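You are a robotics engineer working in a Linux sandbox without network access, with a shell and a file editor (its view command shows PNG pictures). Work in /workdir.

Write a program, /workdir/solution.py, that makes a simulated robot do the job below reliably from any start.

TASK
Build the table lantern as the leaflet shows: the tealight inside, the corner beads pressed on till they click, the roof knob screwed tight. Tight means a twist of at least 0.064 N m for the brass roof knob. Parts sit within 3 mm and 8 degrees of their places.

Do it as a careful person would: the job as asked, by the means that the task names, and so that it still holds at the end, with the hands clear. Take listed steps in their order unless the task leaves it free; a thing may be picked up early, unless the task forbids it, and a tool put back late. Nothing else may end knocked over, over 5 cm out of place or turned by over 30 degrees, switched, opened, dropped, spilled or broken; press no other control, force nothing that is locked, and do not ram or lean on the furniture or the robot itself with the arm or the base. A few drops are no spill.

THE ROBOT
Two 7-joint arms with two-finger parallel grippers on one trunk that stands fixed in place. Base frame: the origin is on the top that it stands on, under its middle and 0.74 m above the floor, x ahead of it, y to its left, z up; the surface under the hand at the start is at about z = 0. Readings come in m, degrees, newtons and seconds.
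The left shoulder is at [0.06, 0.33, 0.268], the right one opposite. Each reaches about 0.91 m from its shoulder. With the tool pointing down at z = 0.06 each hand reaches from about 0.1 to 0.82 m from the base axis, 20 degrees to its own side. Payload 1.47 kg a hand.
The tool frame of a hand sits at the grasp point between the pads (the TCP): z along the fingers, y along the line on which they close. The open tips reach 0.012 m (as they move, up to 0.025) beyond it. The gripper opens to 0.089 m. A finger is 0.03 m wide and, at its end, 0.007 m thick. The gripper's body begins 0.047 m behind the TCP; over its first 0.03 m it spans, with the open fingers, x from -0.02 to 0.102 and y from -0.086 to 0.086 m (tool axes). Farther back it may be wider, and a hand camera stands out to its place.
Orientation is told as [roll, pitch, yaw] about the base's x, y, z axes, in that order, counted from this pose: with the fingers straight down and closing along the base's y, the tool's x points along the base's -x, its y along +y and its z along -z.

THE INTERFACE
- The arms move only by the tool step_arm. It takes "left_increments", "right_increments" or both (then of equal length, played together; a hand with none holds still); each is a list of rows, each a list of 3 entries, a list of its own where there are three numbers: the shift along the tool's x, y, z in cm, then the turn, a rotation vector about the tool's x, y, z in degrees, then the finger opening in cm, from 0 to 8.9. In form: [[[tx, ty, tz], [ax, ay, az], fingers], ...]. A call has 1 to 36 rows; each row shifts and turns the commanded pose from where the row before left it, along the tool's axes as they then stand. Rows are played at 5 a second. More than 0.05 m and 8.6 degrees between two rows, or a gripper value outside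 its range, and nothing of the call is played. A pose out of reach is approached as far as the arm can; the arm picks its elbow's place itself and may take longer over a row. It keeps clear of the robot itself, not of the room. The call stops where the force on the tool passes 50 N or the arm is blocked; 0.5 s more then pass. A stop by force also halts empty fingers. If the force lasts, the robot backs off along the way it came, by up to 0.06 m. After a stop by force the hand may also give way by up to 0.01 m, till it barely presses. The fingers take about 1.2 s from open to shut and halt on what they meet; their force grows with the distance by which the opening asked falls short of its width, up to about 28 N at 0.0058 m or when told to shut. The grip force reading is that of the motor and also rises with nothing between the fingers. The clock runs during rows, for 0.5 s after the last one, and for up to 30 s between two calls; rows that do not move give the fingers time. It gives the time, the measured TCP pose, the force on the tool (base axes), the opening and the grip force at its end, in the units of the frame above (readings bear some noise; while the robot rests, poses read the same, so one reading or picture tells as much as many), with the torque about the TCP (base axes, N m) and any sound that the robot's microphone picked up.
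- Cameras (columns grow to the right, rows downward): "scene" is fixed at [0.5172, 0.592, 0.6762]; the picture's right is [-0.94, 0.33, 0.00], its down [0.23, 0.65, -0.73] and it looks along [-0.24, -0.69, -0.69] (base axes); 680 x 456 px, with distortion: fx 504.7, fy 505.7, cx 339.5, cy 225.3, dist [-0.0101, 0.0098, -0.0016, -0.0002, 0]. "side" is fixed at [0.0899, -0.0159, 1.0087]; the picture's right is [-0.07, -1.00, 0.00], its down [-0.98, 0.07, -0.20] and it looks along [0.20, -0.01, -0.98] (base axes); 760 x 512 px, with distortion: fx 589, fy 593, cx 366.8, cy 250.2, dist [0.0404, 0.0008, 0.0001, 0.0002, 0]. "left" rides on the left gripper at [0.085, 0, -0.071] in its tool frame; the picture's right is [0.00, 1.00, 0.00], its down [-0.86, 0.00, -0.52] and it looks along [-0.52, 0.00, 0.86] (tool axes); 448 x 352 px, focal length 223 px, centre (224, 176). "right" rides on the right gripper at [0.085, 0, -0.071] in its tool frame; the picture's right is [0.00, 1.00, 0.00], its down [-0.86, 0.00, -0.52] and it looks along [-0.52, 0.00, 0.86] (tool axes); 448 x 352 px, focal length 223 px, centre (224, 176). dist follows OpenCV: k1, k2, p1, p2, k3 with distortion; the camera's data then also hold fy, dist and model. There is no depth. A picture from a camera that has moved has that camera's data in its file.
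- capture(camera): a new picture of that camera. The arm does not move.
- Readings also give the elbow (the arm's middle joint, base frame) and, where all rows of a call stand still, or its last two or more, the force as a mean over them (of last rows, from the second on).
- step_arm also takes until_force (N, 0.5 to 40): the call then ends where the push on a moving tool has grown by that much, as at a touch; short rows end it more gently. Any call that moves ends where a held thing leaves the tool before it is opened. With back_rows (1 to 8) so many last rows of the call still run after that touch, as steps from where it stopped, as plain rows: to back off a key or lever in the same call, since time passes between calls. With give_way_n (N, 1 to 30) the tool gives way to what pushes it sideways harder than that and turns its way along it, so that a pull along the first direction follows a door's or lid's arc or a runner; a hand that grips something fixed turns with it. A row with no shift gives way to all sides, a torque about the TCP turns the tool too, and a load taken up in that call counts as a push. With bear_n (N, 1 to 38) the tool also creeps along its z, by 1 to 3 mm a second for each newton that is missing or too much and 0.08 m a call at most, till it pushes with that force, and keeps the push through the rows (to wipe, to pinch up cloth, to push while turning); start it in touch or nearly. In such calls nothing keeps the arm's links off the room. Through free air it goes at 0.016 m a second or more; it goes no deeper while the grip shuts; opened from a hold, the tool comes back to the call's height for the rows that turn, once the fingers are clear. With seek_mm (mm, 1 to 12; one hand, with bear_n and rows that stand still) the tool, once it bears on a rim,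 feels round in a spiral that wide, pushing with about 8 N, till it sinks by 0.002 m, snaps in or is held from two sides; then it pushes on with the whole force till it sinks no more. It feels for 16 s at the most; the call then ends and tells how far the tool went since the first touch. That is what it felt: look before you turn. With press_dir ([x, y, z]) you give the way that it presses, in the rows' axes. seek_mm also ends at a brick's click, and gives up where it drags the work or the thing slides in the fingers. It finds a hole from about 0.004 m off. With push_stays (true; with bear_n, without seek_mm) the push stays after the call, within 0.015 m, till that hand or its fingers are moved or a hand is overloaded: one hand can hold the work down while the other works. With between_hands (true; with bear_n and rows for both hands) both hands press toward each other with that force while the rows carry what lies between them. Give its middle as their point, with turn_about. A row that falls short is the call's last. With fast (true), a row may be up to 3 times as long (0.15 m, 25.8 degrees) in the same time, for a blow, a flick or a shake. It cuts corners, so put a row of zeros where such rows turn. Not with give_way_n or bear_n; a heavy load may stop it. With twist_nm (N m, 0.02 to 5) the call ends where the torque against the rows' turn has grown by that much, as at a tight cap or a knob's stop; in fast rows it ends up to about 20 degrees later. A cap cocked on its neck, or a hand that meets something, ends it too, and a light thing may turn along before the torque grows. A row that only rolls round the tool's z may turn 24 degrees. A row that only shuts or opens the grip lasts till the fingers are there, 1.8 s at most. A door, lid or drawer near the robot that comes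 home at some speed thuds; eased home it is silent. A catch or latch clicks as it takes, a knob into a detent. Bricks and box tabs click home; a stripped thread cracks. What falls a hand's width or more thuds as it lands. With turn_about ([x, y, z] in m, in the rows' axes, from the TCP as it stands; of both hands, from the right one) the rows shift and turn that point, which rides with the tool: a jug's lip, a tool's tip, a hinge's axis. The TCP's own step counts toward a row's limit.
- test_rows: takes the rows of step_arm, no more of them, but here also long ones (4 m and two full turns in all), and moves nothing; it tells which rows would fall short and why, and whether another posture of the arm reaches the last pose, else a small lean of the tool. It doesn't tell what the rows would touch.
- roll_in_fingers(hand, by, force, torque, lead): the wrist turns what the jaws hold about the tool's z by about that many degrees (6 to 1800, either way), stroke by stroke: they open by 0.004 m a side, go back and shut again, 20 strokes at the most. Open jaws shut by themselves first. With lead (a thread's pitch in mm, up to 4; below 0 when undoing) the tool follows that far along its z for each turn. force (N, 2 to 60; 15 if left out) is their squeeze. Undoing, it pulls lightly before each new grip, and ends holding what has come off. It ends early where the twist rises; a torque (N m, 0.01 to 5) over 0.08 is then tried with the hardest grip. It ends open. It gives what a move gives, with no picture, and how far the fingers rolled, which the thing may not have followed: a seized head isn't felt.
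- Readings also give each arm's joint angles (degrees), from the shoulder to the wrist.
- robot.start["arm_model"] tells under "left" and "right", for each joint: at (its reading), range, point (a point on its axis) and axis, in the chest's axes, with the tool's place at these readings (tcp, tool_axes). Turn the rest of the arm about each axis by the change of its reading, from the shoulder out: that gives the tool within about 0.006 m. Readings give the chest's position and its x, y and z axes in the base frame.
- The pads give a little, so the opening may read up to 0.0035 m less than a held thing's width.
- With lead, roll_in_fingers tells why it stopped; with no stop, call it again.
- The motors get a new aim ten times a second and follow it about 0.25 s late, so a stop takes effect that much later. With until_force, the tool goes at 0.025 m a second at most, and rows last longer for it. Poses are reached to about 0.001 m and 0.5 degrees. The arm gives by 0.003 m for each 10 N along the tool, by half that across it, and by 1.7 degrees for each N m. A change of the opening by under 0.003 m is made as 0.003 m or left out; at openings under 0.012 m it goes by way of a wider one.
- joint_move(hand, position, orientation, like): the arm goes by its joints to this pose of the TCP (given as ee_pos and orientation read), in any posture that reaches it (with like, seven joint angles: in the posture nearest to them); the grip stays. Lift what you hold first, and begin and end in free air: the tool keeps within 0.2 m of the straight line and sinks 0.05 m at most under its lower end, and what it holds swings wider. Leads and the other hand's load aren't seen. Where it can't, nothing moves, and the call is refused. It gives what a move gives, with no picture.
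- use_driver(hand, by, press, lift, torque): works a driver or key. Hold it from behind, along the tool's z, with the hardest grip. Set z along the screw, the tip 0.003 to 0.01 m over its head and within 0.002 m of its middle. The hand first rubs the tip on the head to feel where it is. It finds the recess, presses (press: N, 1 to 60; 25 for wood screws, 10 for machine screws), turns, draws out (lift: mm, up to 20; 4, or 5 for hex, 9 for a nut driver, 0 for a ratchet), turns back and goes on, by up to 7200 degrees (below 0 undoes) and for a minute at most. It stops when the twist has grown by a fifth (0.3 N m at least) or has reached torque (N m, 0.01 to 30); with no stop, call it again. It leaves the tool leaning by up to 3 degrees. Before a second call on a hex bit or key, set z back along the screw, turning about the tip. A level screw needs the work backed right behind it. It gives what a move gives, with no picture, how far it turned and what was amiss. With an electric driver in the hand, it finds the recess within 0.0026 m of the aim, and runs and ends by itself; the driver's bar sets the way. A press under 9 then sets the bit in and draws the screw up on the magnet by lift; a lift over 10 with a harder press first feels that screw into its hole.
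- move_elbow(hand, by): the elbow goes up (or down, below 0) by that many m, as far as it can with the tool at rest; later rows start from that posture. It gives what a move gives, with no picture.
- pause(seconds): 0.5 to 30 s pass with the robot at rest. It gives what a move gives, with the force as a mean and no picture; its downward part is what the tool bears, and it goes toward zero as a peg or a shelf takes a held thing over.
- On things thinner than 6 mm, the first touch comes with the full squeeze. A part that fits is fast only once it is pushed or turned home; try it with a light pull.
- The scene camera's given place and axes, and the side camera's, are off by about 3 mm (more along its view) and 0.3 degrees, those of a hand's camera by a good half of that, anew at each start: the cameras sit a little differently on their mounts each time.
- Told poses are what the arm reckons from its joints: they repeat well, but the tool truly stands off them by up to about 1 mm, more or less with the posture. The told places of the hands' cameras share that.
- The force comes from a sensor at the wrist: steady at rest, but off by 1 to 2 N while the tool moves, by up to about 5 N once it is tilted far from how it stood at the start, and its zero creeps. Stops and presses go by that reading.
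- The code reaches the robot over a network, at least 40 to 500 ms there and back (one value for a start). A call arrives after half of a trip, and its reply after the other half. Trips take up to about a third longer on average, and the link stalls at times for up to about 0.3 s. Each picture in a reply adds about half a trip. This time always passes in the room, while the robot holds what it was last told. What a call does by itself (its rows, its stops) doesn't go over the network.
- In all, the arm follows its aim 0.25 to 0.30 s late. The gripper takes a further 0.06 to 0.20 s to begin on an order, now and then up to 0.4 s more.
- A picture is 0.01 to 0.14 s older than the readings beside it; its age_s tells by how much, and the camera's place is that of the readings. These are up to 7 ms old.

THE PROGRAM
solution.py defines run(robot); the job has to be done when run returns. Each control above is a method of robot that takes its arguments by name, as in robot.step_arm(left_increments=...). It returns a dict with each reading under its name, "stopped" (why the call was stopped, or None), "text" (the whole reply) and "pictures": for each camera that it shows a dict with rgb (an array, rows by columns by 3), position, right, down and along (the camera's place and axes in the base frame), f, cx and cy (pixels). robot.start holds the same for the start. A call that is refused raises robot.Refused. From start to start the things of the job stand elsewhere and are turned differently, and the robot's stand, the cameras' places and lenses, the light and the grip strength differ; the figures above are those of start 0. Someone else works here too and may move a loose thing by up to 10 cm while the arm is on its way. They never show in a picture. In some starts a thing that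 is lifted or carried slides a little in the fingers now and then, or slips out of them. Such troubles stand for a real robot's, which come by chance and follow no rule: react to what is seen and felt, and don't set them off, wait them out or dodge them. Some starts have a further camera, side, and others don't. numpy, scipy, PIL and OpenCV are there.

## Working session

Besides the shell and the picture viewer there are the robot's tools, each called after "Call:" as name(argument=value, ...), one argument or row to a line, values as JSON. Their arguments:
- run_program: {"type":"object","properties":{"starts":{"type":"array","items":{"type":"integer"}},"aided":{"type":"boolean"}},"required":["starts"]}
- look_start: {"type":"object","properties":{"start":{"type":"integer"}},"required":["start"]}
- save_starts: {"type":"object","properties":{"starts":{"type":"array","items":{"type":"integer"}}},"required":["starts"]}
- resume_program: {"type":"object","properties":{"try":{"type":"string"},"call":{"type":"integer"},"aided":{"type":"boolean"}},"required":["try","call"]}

Start 0 reads:
t: 0.0
left_ee_pos: [0.3637, 0.1449, 0.3323]
left_orientation: [0.0, 0.0, 0.0]
left_force: [0.0, 0.0, 0.0]
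left_ft_torque: [0.0, 0.0, 0.0]
left_width: 0.0888
left_grip_force: 0.0
left_joint angles: [61.4, -26.5, -23.5, 122.8, -10.4, 82.0, -138.3]
left_elbow: [0.036, 0.4171, 0.5519]
right_ee_pos: [0.4245, -0.186, 0.2724]
right_orientation: [0.1, 0.0, 0.0]
right_force: [0.0, 0.0, 0.0]
right_ft_torque: [0.0, 0.0, 0.0]
right_width: 0.0888
right_grip_force: 0.1
right_joint angles: [81.5, -28.0, -50.3, 125.6, -22.0, 74.3, -139.1]
right_elbow: [0.0842, -0.4431, 0.5419]
chest position: [-0.0001, 0.0001, 0.268]
chest axes: [[1.0, 0.0004, 0.0], [-0.0004, 1.0, 0.0], [0.0, 0.0, 1.0]]
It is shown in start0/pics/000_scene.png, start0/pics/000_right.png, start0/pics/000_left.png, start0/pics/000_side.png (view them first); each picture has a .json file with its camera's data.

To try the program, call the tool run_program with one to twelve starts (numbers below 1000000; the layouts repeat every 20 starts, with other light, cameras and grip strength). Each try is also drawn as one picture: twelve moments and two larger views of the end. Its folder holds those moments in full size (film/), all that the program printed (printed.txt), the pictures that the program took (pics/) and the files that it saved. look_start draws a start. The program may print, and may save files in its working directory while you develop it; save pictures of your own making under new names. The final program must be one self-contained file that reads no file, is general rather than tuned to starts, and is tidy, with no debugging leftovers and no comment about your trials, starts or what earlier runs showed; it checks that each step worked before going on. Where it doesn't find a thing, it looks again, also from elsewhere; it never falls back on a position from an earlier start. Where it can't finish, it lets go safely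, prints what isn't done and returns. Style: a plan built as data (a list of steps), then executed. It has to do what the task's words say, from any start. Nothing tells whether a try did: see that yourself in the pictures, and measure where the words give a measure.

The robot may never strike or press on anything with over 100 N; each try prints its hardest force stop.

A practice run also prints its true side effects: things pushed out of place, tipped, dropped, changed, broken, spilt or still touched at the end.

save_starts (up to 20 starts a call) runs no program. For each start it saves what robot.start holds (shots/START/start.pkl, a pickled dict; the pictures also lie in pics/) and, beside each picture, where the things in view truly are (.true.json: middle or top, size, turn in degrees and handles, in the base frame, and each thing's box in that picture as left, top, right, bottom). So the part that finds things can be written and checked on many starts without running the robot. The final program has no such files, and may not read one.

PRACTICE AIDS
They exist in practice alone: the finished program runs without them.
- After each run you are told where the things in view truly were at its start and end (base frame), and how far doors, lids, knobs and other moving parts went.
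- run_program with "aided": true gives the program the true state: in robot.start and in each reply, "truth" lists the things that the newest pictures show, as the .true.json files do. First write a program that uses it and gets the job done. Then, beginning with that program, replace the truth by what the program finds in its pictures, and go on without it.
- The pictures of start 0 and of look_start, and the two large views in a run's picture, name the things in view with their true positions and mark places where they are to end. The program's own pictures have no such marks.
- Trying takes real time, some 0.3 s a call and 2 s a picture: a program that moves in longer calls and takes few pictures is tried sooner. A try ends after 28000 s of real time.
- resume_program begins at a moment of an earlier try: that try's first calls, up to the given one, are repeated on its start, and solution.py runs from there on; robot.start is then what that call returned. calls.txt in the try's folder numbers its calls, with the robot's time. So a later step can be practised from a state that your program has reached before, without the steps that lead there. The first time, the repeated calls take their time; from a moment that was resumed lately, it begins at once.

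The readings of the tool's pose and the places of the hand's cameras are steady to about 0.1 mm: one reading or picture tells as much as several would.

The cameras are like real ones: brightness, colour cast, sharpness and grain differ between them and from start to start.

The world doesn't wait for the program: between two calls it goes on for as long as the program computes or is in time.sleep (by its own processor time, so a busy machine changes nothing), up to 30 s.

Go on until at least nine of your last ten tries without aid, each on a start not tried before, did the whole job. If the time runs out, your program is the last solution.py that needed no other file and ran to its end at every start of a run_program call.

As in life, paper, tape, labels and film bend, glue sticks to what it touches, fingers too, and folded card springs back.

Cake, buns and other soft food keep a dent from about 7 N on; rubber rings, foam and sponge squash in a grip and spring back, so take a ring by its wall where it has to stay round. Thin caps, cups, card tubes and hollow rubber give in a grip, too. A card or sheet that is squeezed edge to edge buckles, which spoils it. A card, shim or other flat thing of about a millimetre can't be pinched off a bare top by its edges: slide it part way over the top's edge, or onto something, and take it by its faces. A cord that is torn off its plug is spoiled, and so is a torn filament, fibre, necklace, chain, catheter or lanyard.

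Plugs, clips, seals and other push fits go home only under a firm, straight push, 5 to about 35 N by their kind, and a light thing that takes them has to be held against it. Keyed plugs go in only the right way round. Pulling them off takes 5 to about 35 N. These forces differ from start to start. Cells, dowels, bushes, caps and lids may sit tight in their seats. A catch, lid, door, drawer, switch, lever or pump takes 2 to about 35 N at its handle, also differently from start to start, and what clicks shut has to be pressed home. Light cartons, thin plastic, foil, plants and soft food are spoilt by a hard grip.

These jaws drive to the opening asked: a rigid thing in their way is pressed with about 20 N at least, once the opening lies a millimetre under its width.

```bash
cd /workdir; ls -laR . | head -60; cat start0/pics/*.json
```

```text
.:
total 16
drwxr-xr-x  4 agent agent 4096 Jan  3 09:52 .
drwxr-xr-x 22 root  root  4096 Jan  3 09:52 ..
drwxr-xr-x  2 agent agent 4096 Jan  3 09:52 pics
drwxr-xr-x  3 agent agent 4096 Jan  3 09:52 start0

./pics:
total 8
drwxr-xr-x 2 agent agent 4096 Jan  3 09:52 .
drwxr-xr-x 4 agent agent 4096 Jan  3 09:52 ..

./start0:
total 12
drwxr-xr-x 3 agent agent 4096 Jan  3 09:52 .
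drwxr-xr-x 4 agent agent 4096 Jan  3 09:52 ..
drwxr-xr-x 2 agent agent 4096 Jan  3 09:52 pics

./start0/pics:
total 1552
drwxr-xr-x 2 agent agent   4096 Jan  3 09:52 .
drwxr-xr-x 3 agent agent   4096 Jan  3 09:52 ..
-rw-r--r-- 1 agent agent    195 Jan  1  1970 000_left.json
-rw-r--r-- 1 agent agent 280356 Jan  1  1970 000_left.png
-rw-r--r-- 1 agent agent    196 Jan  1  1970 000_right.json
-rw-r--r-- 1 agent agent 225702 Jan  1  1970 000_right.png
-rw-r--r-- 1 agent agent    276 Jan  1  1970 000_scene.json
-rw-r--r-- 1 agent agent 495559 Jan  1  1970 000_scene.png
-rw-r--r-- 1 agent agent    277 Jan  1  1970 000_side.json
-rw-r--r-- 1 agent agent 555629 Jan  1  1970 000_side.png
{"position": [0.2776, 0.1447, 0.4025], "right": [-0.0021, 1.0, -0.0002], "down": [0.8556, 0.0018, 0.5176], "along": [0.5176, 0.001, -0.8556], "f": 223.2, "cx": 224.0, "cy": 176.0, "age_s": 0.048}{"position": [0.3388, -0.1849, 0.3433], "right": [-0.0014, 1.0, 0.0009], "down": [0.8555, 0.0007, 0.5178], "along": [0.5178, 0.0015, -0.8555], "f": 223.2, "cx": 224.0, "cy": 176.0, "age_s": 0.037}{"position": [0.5172, 0.592, 0.6762], "right": [-0.9447, 0.328, 0.0], "down": [0.2251, 0.6483, -0.7274], "along": [-0.2386, -0.6871, -0.6862], "f": 504.7, "cx": 339.5, "cy": 225.3, "fy": 505.7, "dist": [-0.0101, 0.0098, -0.0016, -0.0002, 0], "model": "radial", "age_s": 0.041}{"position": [0.0899, -0.0159, 1.0087], "right": [-0.0696, -0.9976, 0.0], "down": [-0.9778, 0.0683, -0.1982], "along": [0.1977, -0.0138, -0.9802], "f": 589.0, "cx": 366.8, "cy": 250.2, "fy": 593.0, "dist": [0.0404, 0.0008, 0.0001, 0.0002, 0], "model": "radial", "age_s": 0.034}
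```

View /workdir/start0/pics/000_scene.png

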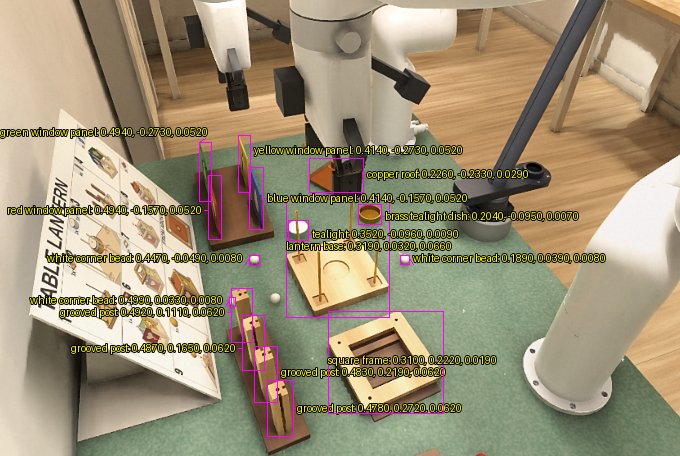

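View /workdir/start0/pics/000_side.png

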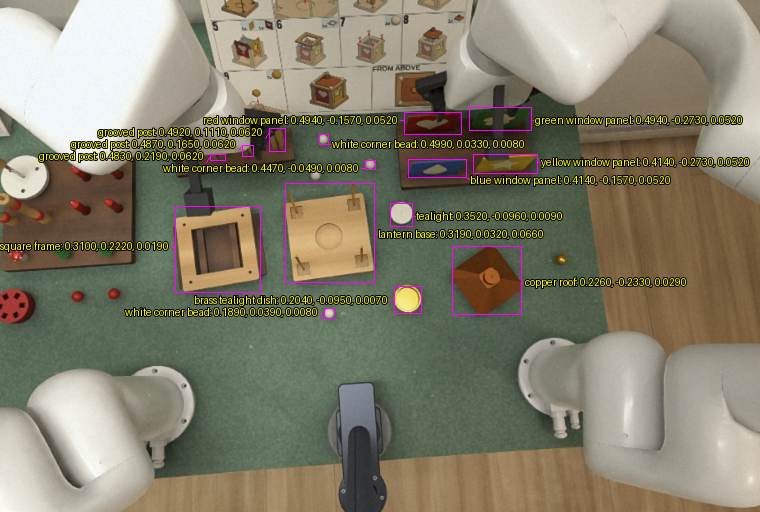

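View /workdir/start0/pics/000_left.png

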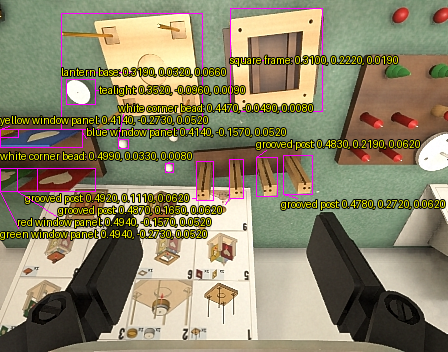

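View /workdir/start0/pics/000_right.png

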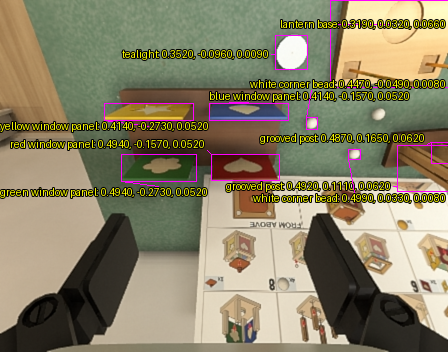

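Call:
save_starts(
  starts=[0,1,2,3,4,5,6,7,8,9,10,11,12,13,14,15,16,17,18,19],
)

```text
shots/0: start.pkl, pics/000_scene.true.json, pics/000_right.true.json, pics/000_left.true.json, pics/000_side.true.json
shots/1: start.pkl, pics/000_scene.true.json, pics/000_right.true.json, pics/000_left.true.json, pics/000_side.true.json
shots/2: start.pkl, pics/000_scene.true.json, pics/000_right.true.json, pics/000_left.true.json, pics/000_side.true.json
shots/3: start.pkl, pics/000_scene.true.json, pics/000_right.true.json, pics/000_left.true.json, pics/000_side.true.json
shots/4: start.pkl, pics/000_scene.true.json, pics/000_right.true.json, pics/000_left.true.json, pics/000_side.true.json
shots/5: start.pkl, pics/000_scene.true.json, pics/000_right.true.json, pics/000_left.true.json, pics/000_side.true.json
shots/6: start.pkl, pics/000_scene.true.json, pics/000_right.true.json, pics/000_left.true.json, pics/000_side.true.json
shots/7: start.pkl, pics/000_scene.true.json, pics/000_right.true.json, pics/000_left.true.json, pics/000_side.true.json
shots/8: start.pkl, pics/000_scene.true.json, pics/000_right.true.json, pics/000_left.true.json, pics/000_side.true.json
shots/9: start.pkl, pics/000_scene.true.json, pics/000_right.true.json, pics/000_left.true.json, pics/000_side.true.json
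shots/10: start.pkl, pics/000_scene.true.json, pics/000_right.true.json, pics/000_left.true.json, pics/000_side.true.json
shots/11: start.pkl, pics/000_scene.true.json, pics/000_right.true.json, pics/000_left.true.json, pics/000_side.true.json
shots/12: start.pkl, pics/000_scene.true.json, pics/000_right.true.json, pics/000_left.true.json, pics/000_side.true.json
shots/13: start.pkl, pics/000_scene.true.json, pics/000_right.true.json, pics/000_left.true.json, pics/000_side.true.json
shots/14: start.pkl, pics/000_scene.true.json, pics/000_right.true.json, pics/000_left.true.json, pics/000_side.true.json
shots/15: start.pkl, pics/000_scene.true.json, pics/000_right.true.json, pics/000_left.true.json, pics/000_side.true.json
shots/16: start.pkl, pics/000_scene.true.json, pics/000_right.true.json, pics/000_left.true.json, pics/000_side.true.json
shots/17: start.pkl, pics/000_scene.true.json, pics/000_right.true.json, pics/000_left.true.json, pics/000_side.true.json
shots/18: start.pkl, pics/000_scene.true.json, pics/000_right.true.json, pics/000_left.true.json, pics/000_side.true.json
shots/19: start.pkl, pics/000_scene.true.json, pics/000_right.true.json, pics/000_left.true.json, pics/000_side.true.json
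```

```bash
cd /workdir; nproc; free -g; python3 -V; python3 -c "import cv2, scipy, numpy; print(cv2.__version__, scipy.__version__, numpy.__version__)"; pip list 2>/dev/null | head -50; ls shots shots/0 shots/0/pics
```

```text
2
               total        used        free      shared  buff/cache   available
Mem:               3           0           3           0           0           3
Swap:              0           0           0
Python 3.13.15
4.12.0 1.16.1 2.3.5
shots:
0
1
10
11
12
13
14
15
16
17
18
19
2
3
4
5
6
7
8
9

shots/0:
pics
start.pkl

shots/0/pics:
000_left.json
000_left.png
000_left.true.json
000_right.json
000_right.png
000_right.true.json
000_scene.json
000_scene.png
000_scene.true.json
000_side.json
000_side.png
000_side.true.json
```

```bash
cd /workdir; cat shots/0/pics/000_side.true.json; echo; python3 -c "
import pickle
s=pickle.load(open('shots/0/start.pkl','rb'))
for k,v in s.items():
    if k=='pictures':
        for c,p in v.items(): print(c,{a:(b if a!='rgb' else b.shape) for a,b in p.items()})
    else: print(k,repr(v))
"; ls shots/*/pics/*side.png
```

```text
{"time_s": 0.0, "things": [{"name": "lantern base", "centre": [0.319, 0.032, 0.066], "size": [0.138, 0.138, 0.132], "yaw": -86.0, "tilt": 0, "foot_top_z": [0.0, 0.132], "box": [285, 183, 374, 282]}, {"name": "brass tealight dish", "centre": [0.204, -0.095, 0.007], "size": [0.045, 0.045, 0.014], "yaw": -164.0, "tilt": 0, "foot_top_z": [0.0, 0.014], "box": [394, 286, 421, 313]}, {"name": "tealight", "centre": [0.352, -0.096, 0.009], "size": [0.038, 0.038, 0.017], "yaw": 9.0, "tilt": 0, "foot_top_z": [0.0, 0.017], "box": [390, 203, 412, 226]}, {"name": "grooved post", "centre": [0.478, 0.272, 0.062], "size": [0.02, 0.02, 0.1], "yaw": 95.0, "tilt": 0, "foot_top_z": [0.012, 0.112]}, {"name":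 "grooved post", "centre": [0.483, 0.219, 0.062], "size": [0.02, 0.02, 0.1], "yaw": -175.0, "tilt": 0, "foot_top_z": [0.012, 0.112], "box": [210, 154, 225, 160]}, {"name": "grooved post", "centre": [0.487, 0.165, 0.062], "size": [0.02, 0.02, 0.1], "yaw": 95.0, "tilt": 0, "foot_top_z": [0.012, 0.112], "box": [242, 145, 253, 156]}, {"name": "grooved post", "centre": [0.492, 0.111, 0.062], "size": [0.02, 0.02, 0.1], "yaw": -175.0, "tilt": 0, "foot_top_z": [0.012, 0.112], "box": [269, 128, 285, 151]}, {"name": "red window panel", "centre": [0.494, -0.157, 0.052], "size": [0.087, 0.003, 0.095], "yaw": -90.0, "tilt": 3, "foot_top_z": [0.004, 0.099], "box": [404, 112, 461, 134]}, {"name": "yellow window panel", "centre": [0.414, -0.273, 0.052], "size": [0.087, 0.003, 0.095], "yaw": -90.0, "tilt": 3, "foot_top_z": [0.004, 0.099], "box": [473, 154, 537, 173]}, {"name": "green window panel", "centre": [0.494, -0.273, 0.052], "size": [0.087, 0.003, 0.095], "yaw": -90.0, "tilt": 3, "foot_top_z": [0.004, 0.099], "box": [469, 107, 531, 130]}, {"name": "blue window panel", "centre": [0.414, -0.157, 0.052], "size": [0.087, 0.003, 0.095], "yaw": -90.0, "tilt": 3, "foot_top_z": [0.004, 0.099], "box": [408, 159, 466, 177]}, {"name": "square frame", "centre": [0.31, 0.222, 0.019], "size": [0.128, 0.128, 0.009], "yaw": -84.0, "tilt": 0, "foot_top_z": [0.014, 0.023], "box": [175, 206, 260, 292]}, {"name": "copper roof", "centre": [0.226, -0.233, 0.029], "size": [0.094, 0.094, 0.058], "yaw": 30.0, "tilt": 0, "foot_top_z": [0.0, 0.058], "box": [452, 246, 521, 314]}, {"name": "white corner bead", "centre": [0.499, 0.033, 0.008], "size": [0.017, 0.017, 0.015], "yaw": 75.0, "tilt": 0, "foot_top_z": [0.0, 0.015], "box": [319, 134, 328, 144]}, {"name": "white corner bead", "centre": [0.447, -0.049,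 0.008], "size": [0.017, 0.017, 0.015], "yaw": -39.0, "tilt": 0, "foot_top_z": [0.0, 0.015], "box": [365, 160, 375, 169]}, {"name": "white corner bead", "centre": [0.189, 0.039, 0.008], "size": [0.017, 0.017, 0.015], "yaw": 111.0, "tilt": 0, "foot_top_z": [0.0, 0.015], "box": [324, 308, 334, 318]}]}
stopped None
text 't: 0.0\nleft_ee_pos: [0.3637, 0.1449, 0.3323]\nleft_orientation: [0.0, 0.0, 0.0]\nleft_force: [0.0, 0.0, 0.0]\nleft_ft_torque: [0.0, 0.0, 0.0]\nleft_width: 0.0888\nleft_grip_force: 0.0\nleft_joint angles: [61.4, -26.5, -23.5, 122.8, -10.4, 82.0, -138.3]\nleft_elbow: [0.036, 0.4171, 0.5519]\nright_ee_pos: [0.4245, -0.186, 0.2724]\nright_orientation: [0.1, 0.0, 0.0]\nright_force: [0.0, 0.0, 0.0]\nright_ft_torque: [0.0, 0.0, 0.0]\nright_width: 0.0888\nright_grip_force: 0.1\nright_joint angles: [81.5, -28.0, -50.3, 125.6, -22.0, 74.3, -139.1]\nright_elbow: [0.0842, -0.4431, 0.5419]\nchest position: [-0.0001, 0.0001, 0.268]\nchest axes: [[1.0, 0.0004, 0.0], [-0.0004, 1.0, 0.0], [0.0, 0.0, 1.0]]'
t 0.0
left_ee_pos [0.3637, 0.1449, 0.3323]
left_orientation [0.0, 0.0, 0.0]
left_force [0.0, 0.0, 0.0]
left_ft_torque [0.0, 0.0, 0.0]
left_width 0.0888
left_grip_force 0.0
left_joint angles [61.4, -26.5, -23.5, 122.8, -10.4, 82.0, -138.3]
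left_elbow [0.036, 0.4171, 0.5519]
right_ee_pos [0.4245, -0.186, 0.2724]
right_orientation [0.1, 0.0, 0.0]
right_force [0.0, 0.0, 0.0]
right_ft_torque [0.0, 0.0, 0.0]
right_width 0.0888
right_grip_force 0.1
right_joint angles [81.5, -28.0, -50.3, 125.6, -22.0, 74.3, -139.1]
right_elbow [0.0842, -0.4431, 0.5419]
chest position [-0.0001, 0.0001, 0.268]
chest axes [[1.0, 0.0004, 0.0], [-0.0004, 1.0, 0.0], [0.0, 0.0, 1.0]]
scene {'position': array([0.5172, 0.592 , 0.6762]), 'right': array([-0.9447,  0.328 ,  0.    ]), 'down': array([ 0.2251,  0.6483, -0.7274]), 'along': array([-0.2386, -0.6871, -0.6862]), 'f': 504.7, 'cx': 339.5, 'cy': 225.3, 'fy': 505.7, 'dist': array([-0.0101,  0.0098, -0.0016, -0.0002,  0.    ]), 'model': 'radial', 'age_s': 0.041, 'rgb': (456, 680, 3)}
right {'position': array([ 0.3388, -0.1849,  0.3433]), 'right': array([-1.4e-03,  1.0e+00,  9.0e-04]), 'down': array([8.555e-01, 7.000e-04, 5.178e-01]), 'along': array([ 0.5178,  0.0015, -0.8555]), 'f': 223.2, 'cx': 224.0, 'cy': 176.0, 'age_s': 0.037, 'rgb': (352, 448, 3)}
left {'position': array([0.2776, 0.1447, 0.4025]), 'right': array([-2.1e-03,  1.0e+00, -2.0e-04]), 'down': array([0.8556, 0.0018, 0.5176]), 'along': array([ 0.5176,  0.001 , -0.8556]), 'f': 223.2, 'cx': 224.0, 'cy': 176.0, 'age_s': 0.048, 'rgb': (352, 448, 3)}
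side {'position': array([ 0.0899, -0.0159,  1.0087]), 'right': array([-0.0696, -0.9976,  0.    ]), 'down': array([-0.9778,  0.0683, -0.1982]), 'along': array([ 0.1977, -0.0138, -0.9802]), 'f': 589.0, 'cx': 366.8, 'cy': 250.2, 'fy': 593.0, 'dist': array([0.0404, 0.0008, 0.0001, 0.0002, 0.    ]), 'model': 'radial', 'age_s': 0.034, 'rgb': (512, 760, 3)}
arm_model {'left': {'at': [61.42, -26.55, -23.48, 122.8, -10.38, 81.98, -138.34], 'range': [[-175.0, 175.0], [-116.0, 118.0], [-175.0, 175.0], [-3.0, 181.0], [-175.0, 175.0], [-95.0, 178.0], [-175.0, 175.0]], 'point': [[0.06, 0.33, 0.0], [0.06, 0.33, 0.0], [-0.0027, 0.445, 0.2621], [0.0363, 0.4172, 0.2837], [0.307, 0.1951, 0.3112], [0.307, 0.1951, 0.3112], [0.3637, 0.1447, 0.2142]], 'axis': [[0.0, 0.0, -1.0], [0.8781, 0.4784, 0.0], [0.2138, -0.3925, -0.8946], [0.6349, 0.7518, -0.1781], [-0.7399, 0.658, 0.14], [0.6646, 0.7472, 0.0003], [0.0001, -0.0005, 1.0]], 'slides': [False, False, False, False, False, False, False], 'tcp': [0.3637, 0.1447, 0.0644], 'tool_axes': [[-1.0, -0.0001, 0.0001], [-0.0001, 1.0, 0.0005], [-0.0001, 0.0005, -1.0]]}, 'right': {'at': [81.5, -28.04, -50.34, 125.57, -22.0, 74.31, -139.09], 'range': [[-175.0, 175.0], [-116.0, 118.0], [-175.0, 175.0], [-3.0, 181.0], [-175.0, 175.0], [-95.0, 178.0], [-175.0, 175.0]], 'point': [[0.06, -0.33, 0.0], [0.06, -0.33, 0.0], [0.0396, -0.4662, 0.2587], [0.084, -0.4429, 0.2744], [0.3669, -0.2361, 0.2513], [0.3669, -0.2361, 0.2513], [0.4243, -0.1862, 0.1544]], 'axis': [[0.0, 0.0, 1.0], [-0.989, 0.1479, 0.0], [-0.0695, -0.4649, 0.8827], [-0.5307, 0.7664, 0.3619], [0.7275, 0.631, -0.2694], [-0.655, 0.7557, 0.0011], [0.0, 0.0015, -1.0]], 'slides': [False, False, False, False, False, False, False], 'tcp': [0.4243, -0.186, 0.0046], 'tool_axes': [[-1.0, -0.0002, 0.0], [-0.0001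, 1.0, 0.0015], [0.0, 0.0015, -1.0]]}}
shots/0/pics/000_side.png
shots/1/pics/000_side.png
shots/10/pics/000_side.png
shots/11/pics/000_side.png
shots/12/pics/000_side.png
shots/13/pics/000_side.png
shots/14/pics/000_side.png
shots/15/pics/000_side.png
shots/16/pics/000_side.png
shots/17/pics/000_side.png
shots/18/pics/000_side.png
shots/19/pics/000_side.png
shots/2/pics/000_side.png
shots/3/pics/000_side.png
shots/4/pics/000_side.png
shots/5/pics/000_side.png
shots/6/pics/000_side.png
shots/7/pics/000_side.png
shots/8/pics/000_side.png
shots/9/pics/000_side.png
```

View /workdir/shots/0/pics/000_scene.png

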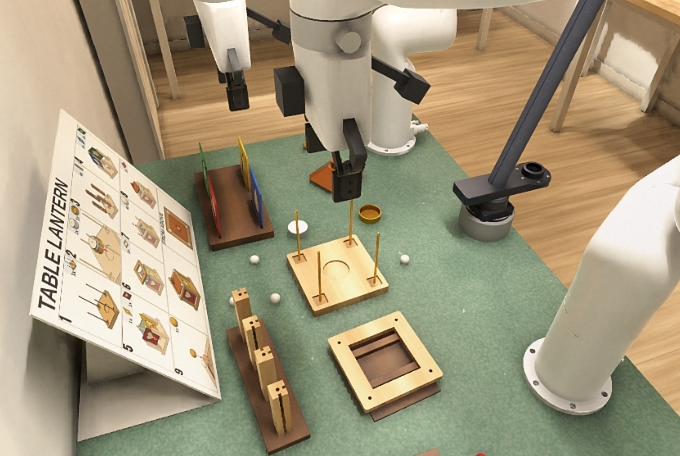

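```bash
cd /workdir; mkdir -p v; cat > mont.py <<'E'
import sys,cv2,numpy as np
def mont(files,out,cols,scale=1.0,labels=None):
    ims=[cv2.imread(f) if isinstance(f,str) else f for f in files]
    ims=[cv2.resize(i,None,fx=scale,fy=scale,interpolation=cv2.INTER_AREA if scale<1 else cv2.INTER_CUBIC) for i in ims]
    h=max(i.shape[0] for i in ims);w=max(i.shape[1] for i in ims)
    rows=(len(ims)+cols-1)//cols
    M=np.zeros((rows*h,cols*w,3),np.uint8)
    for k,i in enumerate(ims):
        r,c=divmod(k,cols);M[r*h:r*h+i.shape[0],c*w:c*w+i.shape[1]]=i
        t=labels[k] if labels else (files[k][-22:] if isinstance(files[k],str) else str(k))
        cv2.putText(M,str(t),(c*w+3,r*h+14),0,0.45,(255,0,255),1)
    cv2.imwrite(out,M)
if __name__=='__main__':
    mont(sys.argv[4:],sys.argv[1],int(sys.argv[2]),float(sys.argv[3]))
E
python3 mont.py v/a.png 3 0.8 shots/{1,2,3,4,5,6,7,8,9}/pics/000_side.png; python3 mont.py v/b.png 3 0.8 shots/{10,11,12,13,14,15,16,17,18}/pics/000_side.png
```

```text
(no output)
```

View /workdir/v/a.png

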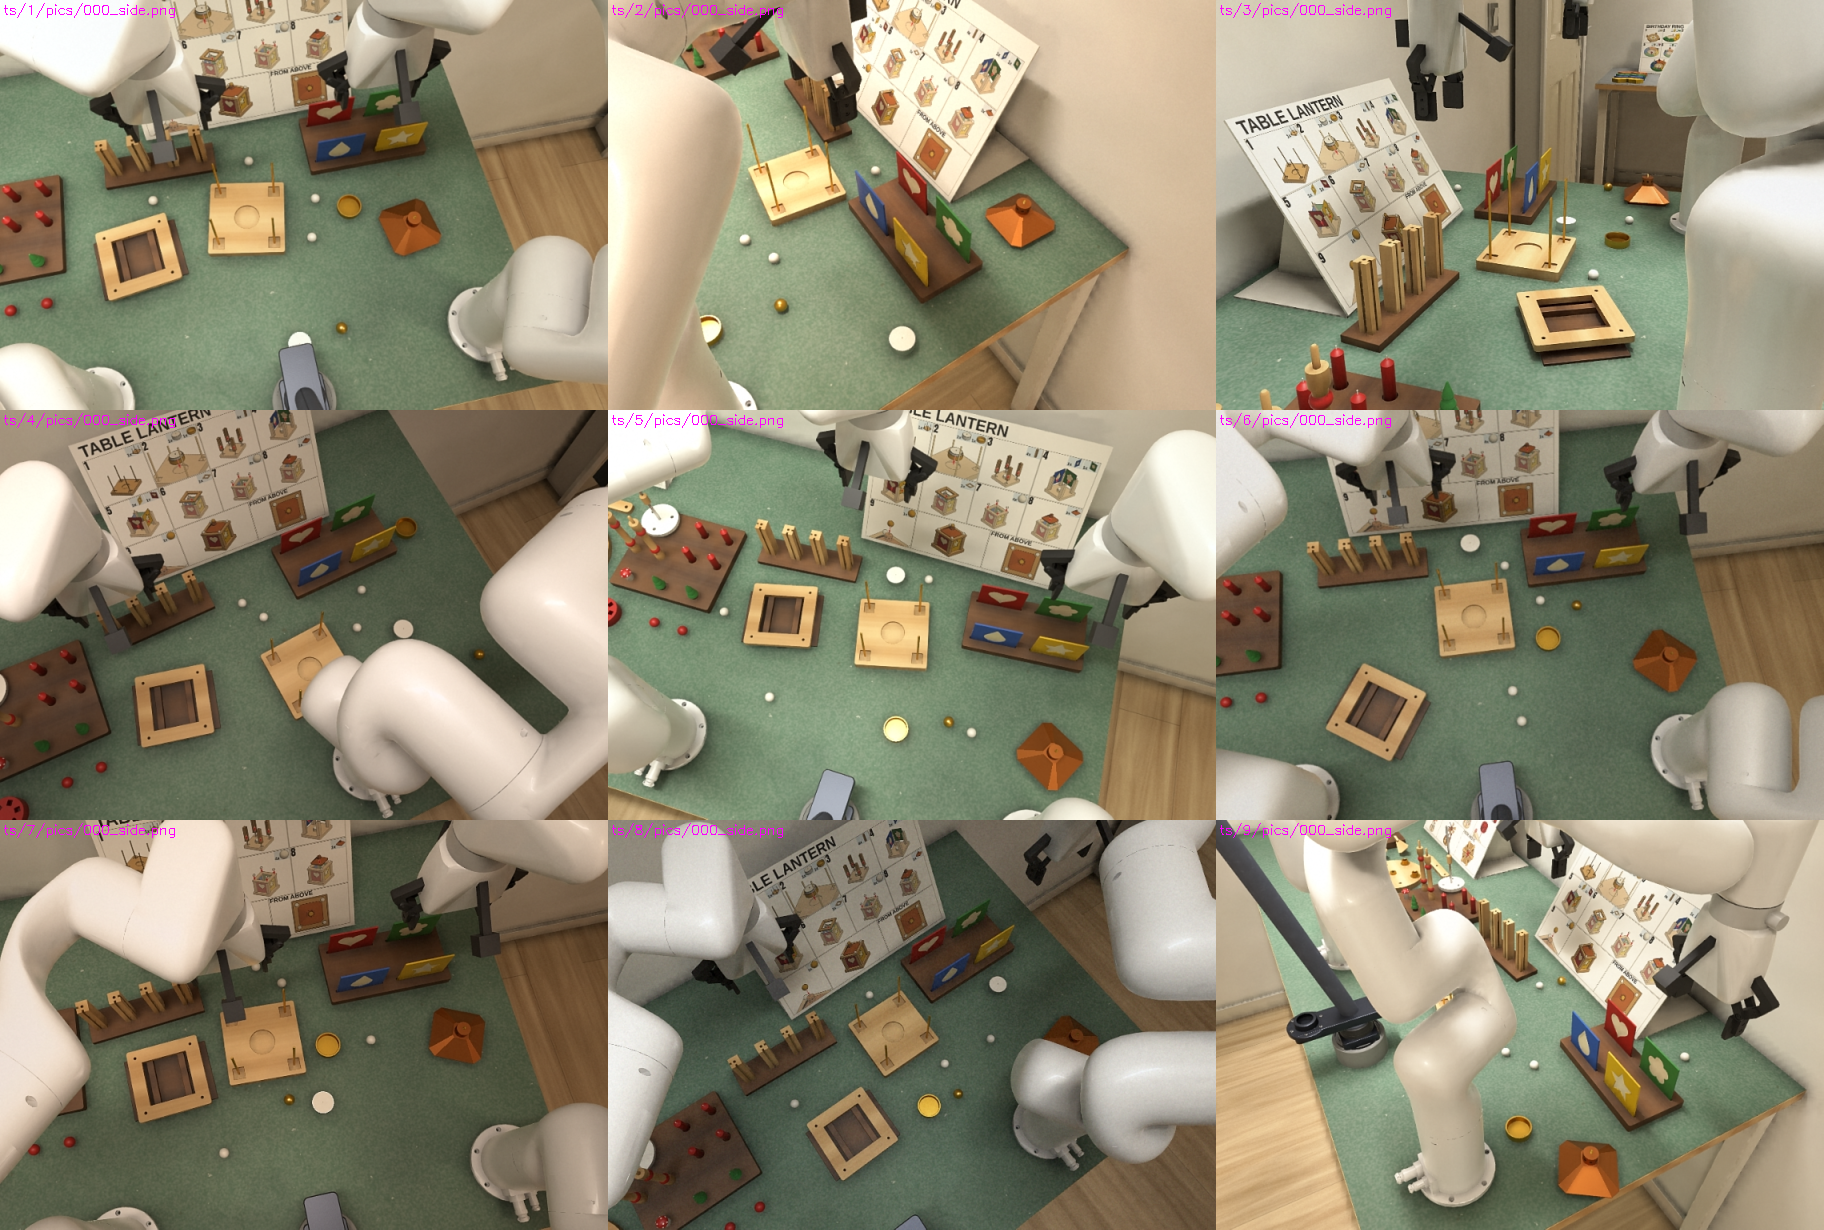

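View /workdir/v/b.png

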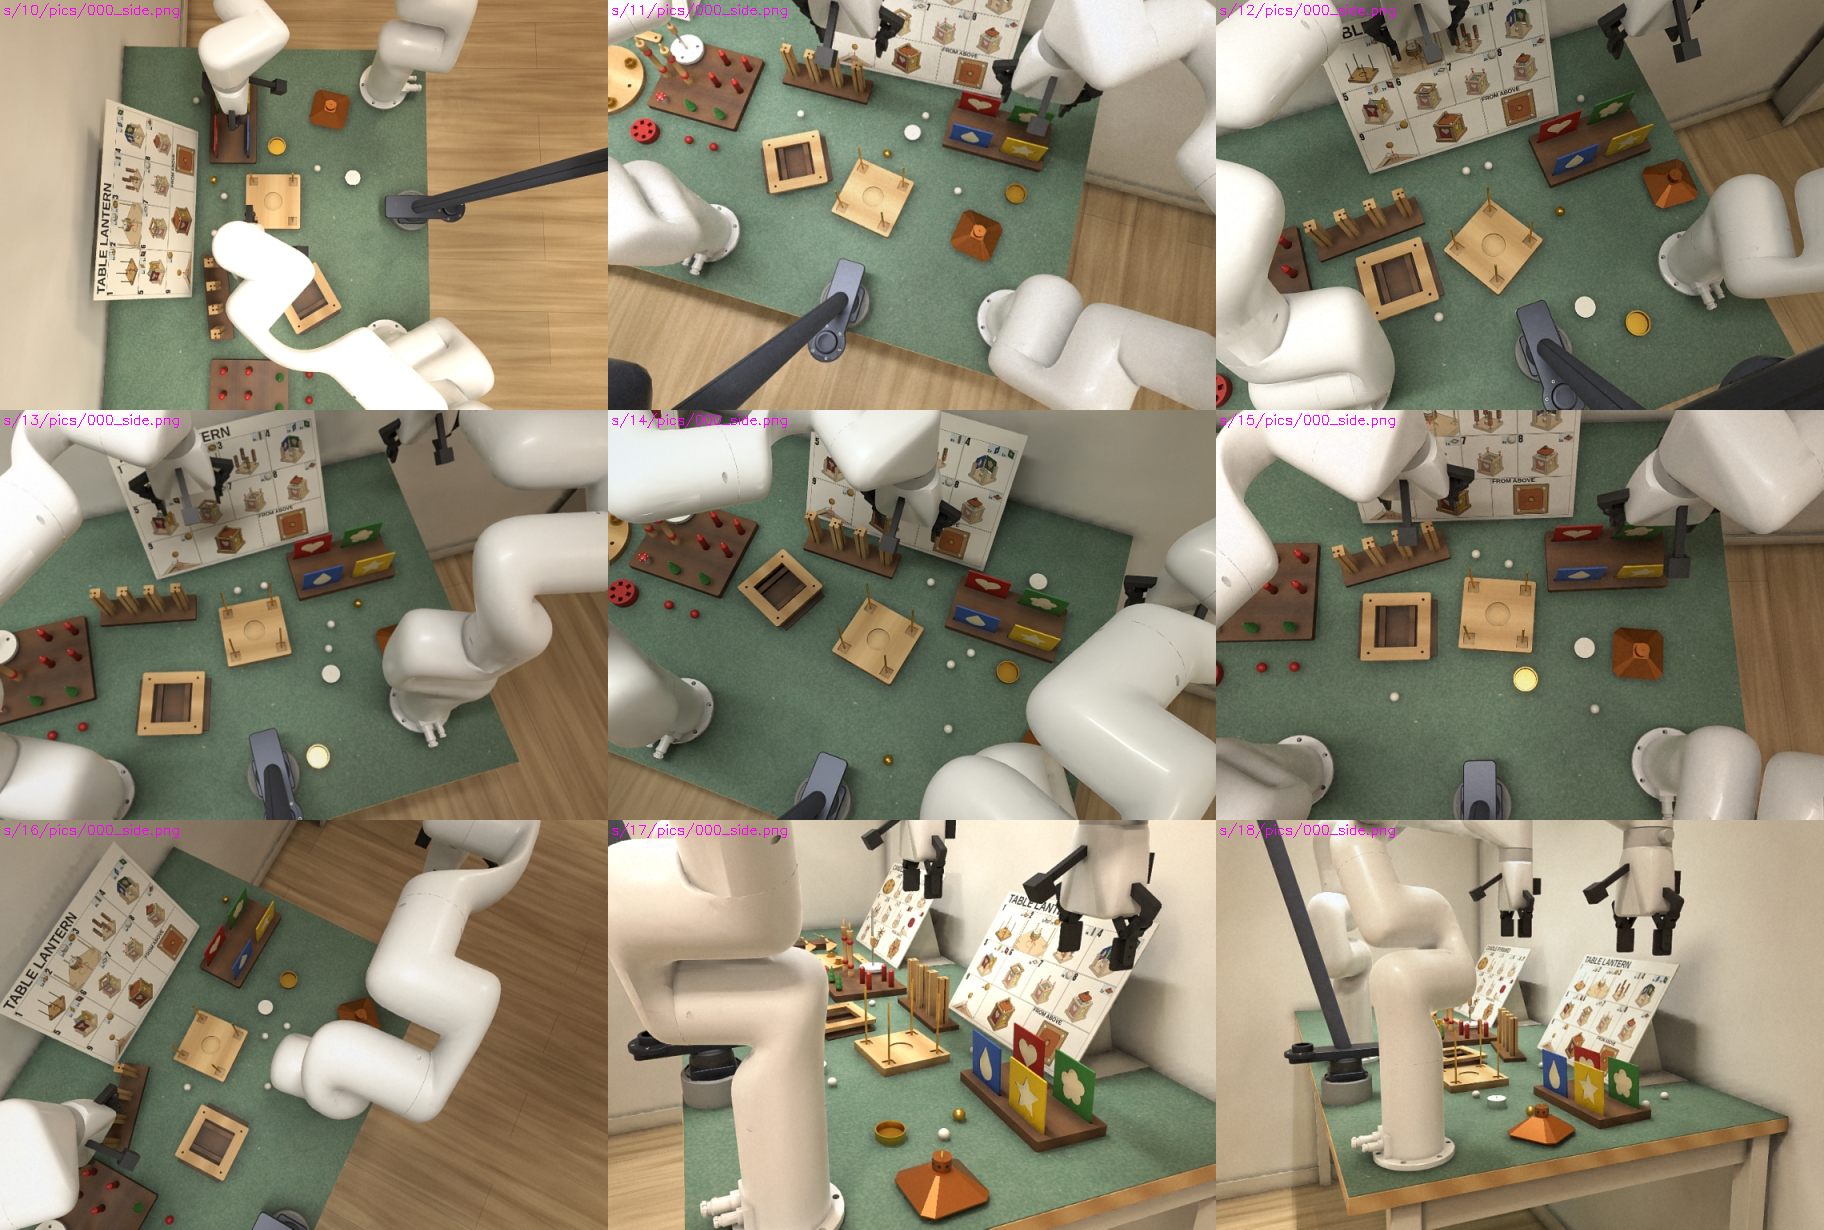

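```bash
cd /workdir; cat > tr.py <<'E'
import json,glob,pickle,numpy as np
def truth(n):
    d={}
    for f in glob.glob(f'shots/{n}/pics/000_*.true.json'):
        for t in json.load(open(f))['things']:
            d[(t['name'],tuple(t['centre']))]=t
    return list(d.values())
if __name__=='__main__':
  for n in range(20):
    s=pickle.load(open(f'shots/{n}/start.pkl','rb'))
    print('==',n,s['left_ee_pos'],s['right_ee_pos'],s['chest position'])
    o=''
    for t in sorted(truth(n),key=lambda t:t['name']):
        nm=t['name'].split()
        o+=f"{nm[0][:3]+nm[-1][:4]}({t['centre'][0]*1000:.0f},{t['centre'][1]*1000:.0f},{t['centre'][2]*1000:.0f}|{t['yaw']:.0f}) "
    print(o)
  seen={}
  for n in range(20):
    for t in truth(n): seen.setdefault(t['name'],set()).add((tuple(t['size']),tuple(t['foot_top_z']),t['tilt']))
  for k,v in seen.items(): print(k,v)
E
python3 tr.py
```

```text
== 0 [0.3637, 0.1449, 0.3323] [0.4245, -0.186, 0.2724] [-0.0001, 0.0001, 0.268]
blupane(414,-157,52|-90) bradish(204,-95,7|-164) coproof(226,-233,29|30) grepane(494,-273,52|-90) gropost(478,272,62|95) gropost(483,219,62|-175) gropost(487,165,62|95) gropost(492,111,62|-175) lanbase(319,32,66|-86) redpane(494,-157,52|-90) squfram(310,222,19|-84) teateal(352,-96,9|9) whibead(499,33,8|75) whibead(447,-49,8|-39) whibead(189,39,8|111) yelpane(414,-273,52|-90) 
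== 1 [0.3744, 0.1171, 0.2973] [0.3522, -0.1717, 0.3227] [-0.0001, 0.0001, 0.2681]
blupane(414,-157,52|-90) bradish(316,-155,7|72) coproof(255,-255,29|9) grepane(494,-273,52|-90) gropost(475,262,62|89) gropost(474,208,62|179) gropost(473,154,62|89) gropost(473,100,62|179) lanbase(331,36,66|-100) redpane(494,-157,52|-90) squfram(296,237,19|-83) teateal(89,-12,9|70) whibead(403,203,8|38) whibead(272,-74,8|-171) whibead(346,-97,8|172) yelpane(414,-273,52|-90) 
== 2 [0.3774, 0.1057, 0.3395] [0.3391, -0.1955, 0.3509] [0.0, -0.0001, 0.268]
blupane(414,-157,52|-90) bradish(105,-195,7|109) coproof(629,-289,29|-92) grepane(494,-273,52|-90) gropost(479,246,62|86) gropost(475,192,62|176) gropost(472,138,62|86) gropost(468,84,62|176) lanbase(344,-7,66|-6) redpane(494,-157,52|-90) squfram(207,200,19|-67) teateal(337,-367,9|-35) whibead(569,340,8|-61) whibead(481,-56,8|-101) whibead(242,-131,8|-113) yelpane(414,-273,52|-90) 
== 3 [0.4617, -0.0248, 0.2666] [0.3441, -0.4385, 0.3499] [-0.0, 0.0002, 0.2681]
blupane(397,-299,52|-90) bradish(210,-205,7|-144) coproof(177,-458,29|5) grepane(476,-416,52|-90) gropost(481,180,62|84) gropost(475,126,62|174) gropost(470,72,62|84) gropost(464,19,62|174) lanbase(347,-103,66|-91) redpane(477,-300,52|-90) squfram(237,81,19|-63) teateal(312,-246,9|57) whibead(502,-35,8|78) whibead(230,-63,8|-104) whibead(594,-388,8|-37) yelpane(396,-415,52|-90) 
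== 4 [0.3878, -0.0555, 0.2914] [0.1866, -0.7098, 0.3214] [-0.0, -0.0001, 0.2681]
blupane(414,-400,52|-88) bradish(446,-616,7|-101) coproof(138,-507,29|83) grepane(498,-513,52|-88) gropost(469,-4,62|92) gropost(471,-57,62|-178) gropost(473,-111,62|92) gropost(475,-165,62|-178) lanbase(253,-306,66|95) redpane(494,-397,52|-88) squfram(294,-53,19|-103) teateal(251,-502,9|-35) whibead(431,-242,8|-151) whibead(360,-469,8|142) whibead(387,-269,8|-5) yelpane(419,-516,52|-88) 
== 5 [0.4599, 0.0519, 0.3394] [0.3669, -0.2825, 0.3392] [0.0, 0.0001, 0.268]
blupane(394,-188,52|-86) bradish(184,-58,7|141) coproof(221,-333,29|-120) grepane(483,-297,52|-86) gropost(463,299,62|94) gropost(467,245,62|-176) gropost(471,191,62|94) gropost(474,137,62|-176) lanbase(359,3,66|-77) redpane(474,-182,52|-86) squfram(330,223,19|-77) teateal(481,35,9|-103) whibead(308,340,8|159) whibead(496,-32,8|-86) whibead(173,186,8|-51) yelpane(403,-303,52|-86) 
== 6 [0.4837, 0.0912, 0.2438] [0.3774, -0.2666, 0.3303] [-0.0001, 0.0, 0.268]
blupane(414,-157,52|-90) bradish(289,-122,7|71) coproof(222,-327,29|-44) grepane(494,-273,52|-90) gropost(476,275,62|89) gropost(475,221,62|179) gropost(475,167,62|89) gropost(474,113,62|179) lanbase(347,10,66|-90) redpane(494,-157,52|-90) squfram(194,196,19|-123) teateal(499,1,9|-69) whibead(367,-119,8|101) whibead(447,-61,8|6) whibead(147,-53,8|-157) yelpane(414,-273,52|-90) 
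== 7 [0.3858, 0.0648, 0.2937] [0.397, -0.238, 0.3151] [-0.0001, -0.0001, 0.268]
blupane(414,-157,52|-90) bradish(322,-75,7|163) coproof(292,-311,29|-114) grepane(494,-273,52|-90) gropost(445,323,62|95) gropost(451,270,62|-175) gropost(456,216,62|95) gropost(461,162,62|-175) lanbase(350,41,66|-92) redpane(494,-157,52|-90) squfram(319,216,19|-86) teateal(221,-43,9|-161) whibead(173,143,8|-147) whibead(502,25,8|17) whibead(459,-17,8|-37) yelpane(414,-273,52|-90) 
== 8 [0.5055, -0.0227, 0.2957] [0.3786, -0.5169, 0.3342] [0.0001, -0.0, 0.2681]
blupane(415,-357,52|-90) bradish(219,-165,7|-31) coproof(162,-486,29|-77) grepane(494,-473,52|-90) gropost(474,99,62|88) gropost(472,45,62|178) gropost(471,-9,62|88) gropost(469,-63,62|178) lanbase(387,-193,66|91) redpane(494,-357,52|-90) squfram(261,-12,19|-89) teateal(348,-441,9|-6) whibead(261,-354,8|-65) whibead(489,-200,8|-74) whibead(376,52,8|148) yelpane(415,-473,52|-90) 
== 9 [0.4561, 0.0754, 0.2622] [0.4262, -0.4115, 0.2599] [0.0, 0.0002, 0.2681]
blupane(370,-230,52|-91) bradish(183,-314,7|-14) coproof(247,-430,29|56) grepane(447,-348,52|-91) gropost(384,232,62|96) gropost(390,178,62|-174) gropost(395,125,62|96) gropost(401,71,62|-174) lanbase(232,-19,66|80) redpane(450,-232,52|-91) squfram(206,178,19|-60) teateal(91,-157,9|148) whibead(247,-144,8|-67) whibead(551,-318,8|173) whibead(280,-199,8|-102) yelpane(367,-346,52|-91) 
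== 10 [0.3704, 0.1259, 0.338] [0.4156, -0.2036, 0.2641] [-0.0001, -0.0001, 0.2681]
blupane(407,-175,52|-89) bradish(336,-163,7|-169) coproof(201,-263,29|168) grepane(488,-290,52|-89) gropost(465,299,62|98) gropost(472,245,62|-172) gropost(479,192,62|98) gropost(486,138,62|-172) lanbase(343,-20,66|-89) redpane(487,-174,52|-89) squfram(256,218,19|-59) teateal(141,-84,9|52) whibead(469,-33,8|52) whibead(232,-108,8|0) whibead(550,-282,8|72) yelpane(408,-291,52|-89) 
== 11 [0.3836, 0.0754, 0.3509] [0.3964, -0.2388, 0.2909] [-0.0, 0.0001, 0.2681]
blupane(414,-157,52|-90) bradish(330,-287,7|52) coproof(215,-226,29|80) grepane(494,-273,52|-90) gropost(476,285,62|91) gropost(477,231,62|-179) gropost(478,177,62|91) gropost(479,123,62|-179) lanbase(233,14,66|-99) redpane(494,-157,52|-90) squfram(262,207,19|-61) teateal(406,-27,9|-29) whibead(382,238,8|-40) whibead(302,-163,8|56) whibead(580,-262,8|-111) yelpane(414,-273,52|-90) 
== 12 [0.5262, 0.0298, 0.2557] [0.363, -0.2886, 0.3235] [-0.0001, -0.0, 0.2681]
blupane(316,-188,52|-88) bradish(-9,-184,7|161) coproof(223,-364,29|178) grepane(400,-301,52|-88) gropost(332,318,62|92) gropost(334,264,62|-178) gropost(337,210,62|92) gropost(339,156,62|-178) lanbase(218,18,66|-149) redpane(396,-185,52|-88) squfram(217,210,19|-90) teateal(49,-103,9|165) whibead(125,158,8|134) whibead(391,18,8|-75) whibead(387,-28,8|-124) yelpane(320,-304,52|-88) 
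== 13 [0.4622, 0.0218, 0.3007] [0.5051, -0.4318, 0.2413] [-0.0, 0.0001, 0.268]
blupane(365,-207,52|-90) bradish(12,-94,7|-77) coproof(188,-336,29|-179) grepane(444,-324,52|-90) gropost(431,261,62|79) gropost(420,208,62|169) gropost(410,155,62|79) gropost(399,102,62|169) lanbase(301,-34,66|-93) redpane(445,-208,52|-90) squfram(193,165,19|-104) teateal(164,-167,9|-133) whibead(405,-83,8|45) whibead(274,-202,8|-33) whibead(409,-21,8|112) yelpane(364,-323,52|-90) 
== 14 [0.4629, 0.0049, 0.253] [0.4218, -0.4208, 0.2847] [0.0001, -0.0, 0.2681]
blupane(414,-157,52|-90) bradish(347,-249,7|179) coproof(205,-353,29|165) grepane(494,-273,52|-90) gropost(495,226,62|90) gropost(494,172,62|180) gropost(494,118,62|90) gropost(494,64,62|180) lanbase(322,18,66|169) redpane(494,-157,52|-90) squfram(359,253,19|-114) teateal(558,-257,9|-3) whibead(325,-138,8|8) whibead(362,-168,8|37) whibead(484,-41,8|126) yelpane(414,-273,52|-90) 
== 15 [0.4563, 0.0771, 0.2763] [0.3886, -0.2513, 0.3347] [-0.0, -0.0, 0.2681]
blupane(400,-185,52|-89) bradish(214,-80,7|-120) coproof(259,-293,29|174) grepane(482,-299,52|-89) gropost(434,247,62|105) gropost(448,195,62|-165) gropost(463,143,62|105) gropost(477,91,62|-165) lanbase(337,-31,66|-95) redpane(480,-183,52|-89) squfram(317,160,19|-90) teateal(270,-192,9|-52) whibead(188,162,8|132) whibead(439,-53,8|-169) whibead(158,-207,8|-98) yelpane(403,-301,52|-89) 
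== 16 [0.3896, -0.0349, 0.2793] [0.0688, -0.7304, 0.3497] [0.0, 0.0, 0.2679]
blupane(393,-506,52|-91) bradish(275,-527,7|155) coproof(70,-521,29|-47) grepane(472,-622,52|-91) gropost(445,15,62|108) gropost(462,-36,62|-162) gropost(478,-87,62|108) gropost(495,-139,62|-162) lanbase(364,-286,66|-87) redpane(473,-506,52|-91) squfram(245,-90,19|-88) teateal(292,-434,9|33) whibead(366,-171,8|-50) whibead(222,-418,8|132) whibead(259,-370,8|88) yelpane(392,-622,52|-91) 
== 17 [0.3877, 0.0572, 0.3081] [0.4722, -0.305, 0.27] [0.0001, -0.0, 0.268]
blupane(414,-157,52|-90) bradish(224,-222,7|160) coproof(242,-354,29|95) grepane(494,-273,52|-90) gropost(471,292,62|91) gropost(471,238,62|-179) gropost(472,184,62|91) gropost(472,130,62|-179) lanbase(338,30,66|96) redpane(494,-157,52|-90) squfram(266,229,19|-81) teateal(170,16,9|-110) whibead(473,-14,8|-39) whibead(375,315,8|96) whibead(185,-41,8|167) yelpane(414,-273,52|-90) 
== 18 [0.3906, 0.0306, 0.3347] [0.4308, -0.3923, 0.3182] [-0.0002, -0.0001, 0.268]
blupane(385,-180,52|-85) bradish(99,-48,7|-36) coproof(279,-336,29|35) grepane(475,-289,52|-85) gropost(475,320,62|78) gropost(464,267,62|168) gropost(453,214,62|78) gropost(442,161,62|168) lanbase(269,16,66|93) redpane(465,-173,52|-85) squfram(293,205,19|-78) teateal(263,-169,9|-148) whibead(474,57,8|148) whibead(244,-101,8|-172) whibead(598,-259,8|20) yelpane(395,-296,52|-85) 
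== 19 [0.4481, 0.1156, 0.2628] [0.4121, -0.298, 0.2717] [-0.0001, 0.0001, 0.2681]
blupane(414,-157,52|-90) bradish(152,-101,7|120) coproof(197,-216,29|-143) grepane(494,-273,52|-90) gropost(464,265,62|89) gropost(463,211,62|179) gropost(462,157,62|89) gropost(461,103,62|179) lanbase(335,5,66|-174) redpane(494,-157,52|-90) squfram(238,232,19|-119) teateal(344,-182,9|112) whibead(182,108,8|89) whibead(397,135,8|-86) whibead(355,-326,8|-41) yelpane(414,-273,52|-90) 
lantern base {((0.138, 0.138, 0.132), (0.0, 0.132), 0)}
brass tealight dish {((0.045, 0.045, 0.014), (0.0, 0.014), 0)}
tealight {((0.038, 0.038, 0.017), (0.0, 0.017), 0)}
grooved post {((0.02, 0.02, 0.1), (0.012, 0.112), 0)}
red window panel {((0.087, 0.003, 0.095), (0.004, 0.099), 3)}
yellow window panel {((0.087, 0.003, 0.095), (0.004, 0.099), 3)}
green window panel {((0.087, 0.003, 0.095), (0.004, 0.099), 3)}
blue window panel {((0.087, 0.003, 0.095), (0.004, 0.099), 3)}
square frame {((0.128, 0.128, 0.009), (0.014, 0.023), 0)}
copper roof {((0.094, 0.094, 0.058), (0.0, 0.058), 0)}
white corner bead {((0.017, 0.017, 0.015), (0.0, 0.015), 0)}
```

Call:
look_start(
  start=5,
)

```text
t: 0.0
left_ee_pos: [0.4599, 0.0519, 0.3394]
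left_orientation: [0.0, 0.0, 0.1]
left_force: [0.0, 0.0, 0.0]
left_ft_torque: [0.0, 0.0, 0.0]
left_width: 0.0887
left_grip_force: 0.1
left_joint angles: [27.1, 1.7, 7.8, 96.7, -0.2, 81.7, -145.0]
left_elbow: [0.1111, 0.296, 0.559]
right_ee_pos: [0.3669, -0.2825, 0.3392]
right_orientation: [0.1, 0.0, 0.0]
right_force: [0.0, 0.0, 0.0]
right_ft_torque: [0.0, 0.0, 0.0]
right_width: 0.0887
right_grip_force: 0.1
right_joint angles: [71.3, -48.6, -39.2, 126.4, -28.3, 94.2, -139.4]
right_elbow: [0.0302, -0.523, 0.4919]
chest position: [0.0, 0.0001, 0.268]
chest axes: [[1.0, 0.0004, 0.0], [-0.0004, 1.0, 0.0], [0.0, 0.0, 1.0]]
pictures: runs/002_start5/pics/000_scene.png, runs/002_start5/pics/000_right.png, runs/002_start5/pics/000_left.png, runs/002_start5/pics/000_side.png
```

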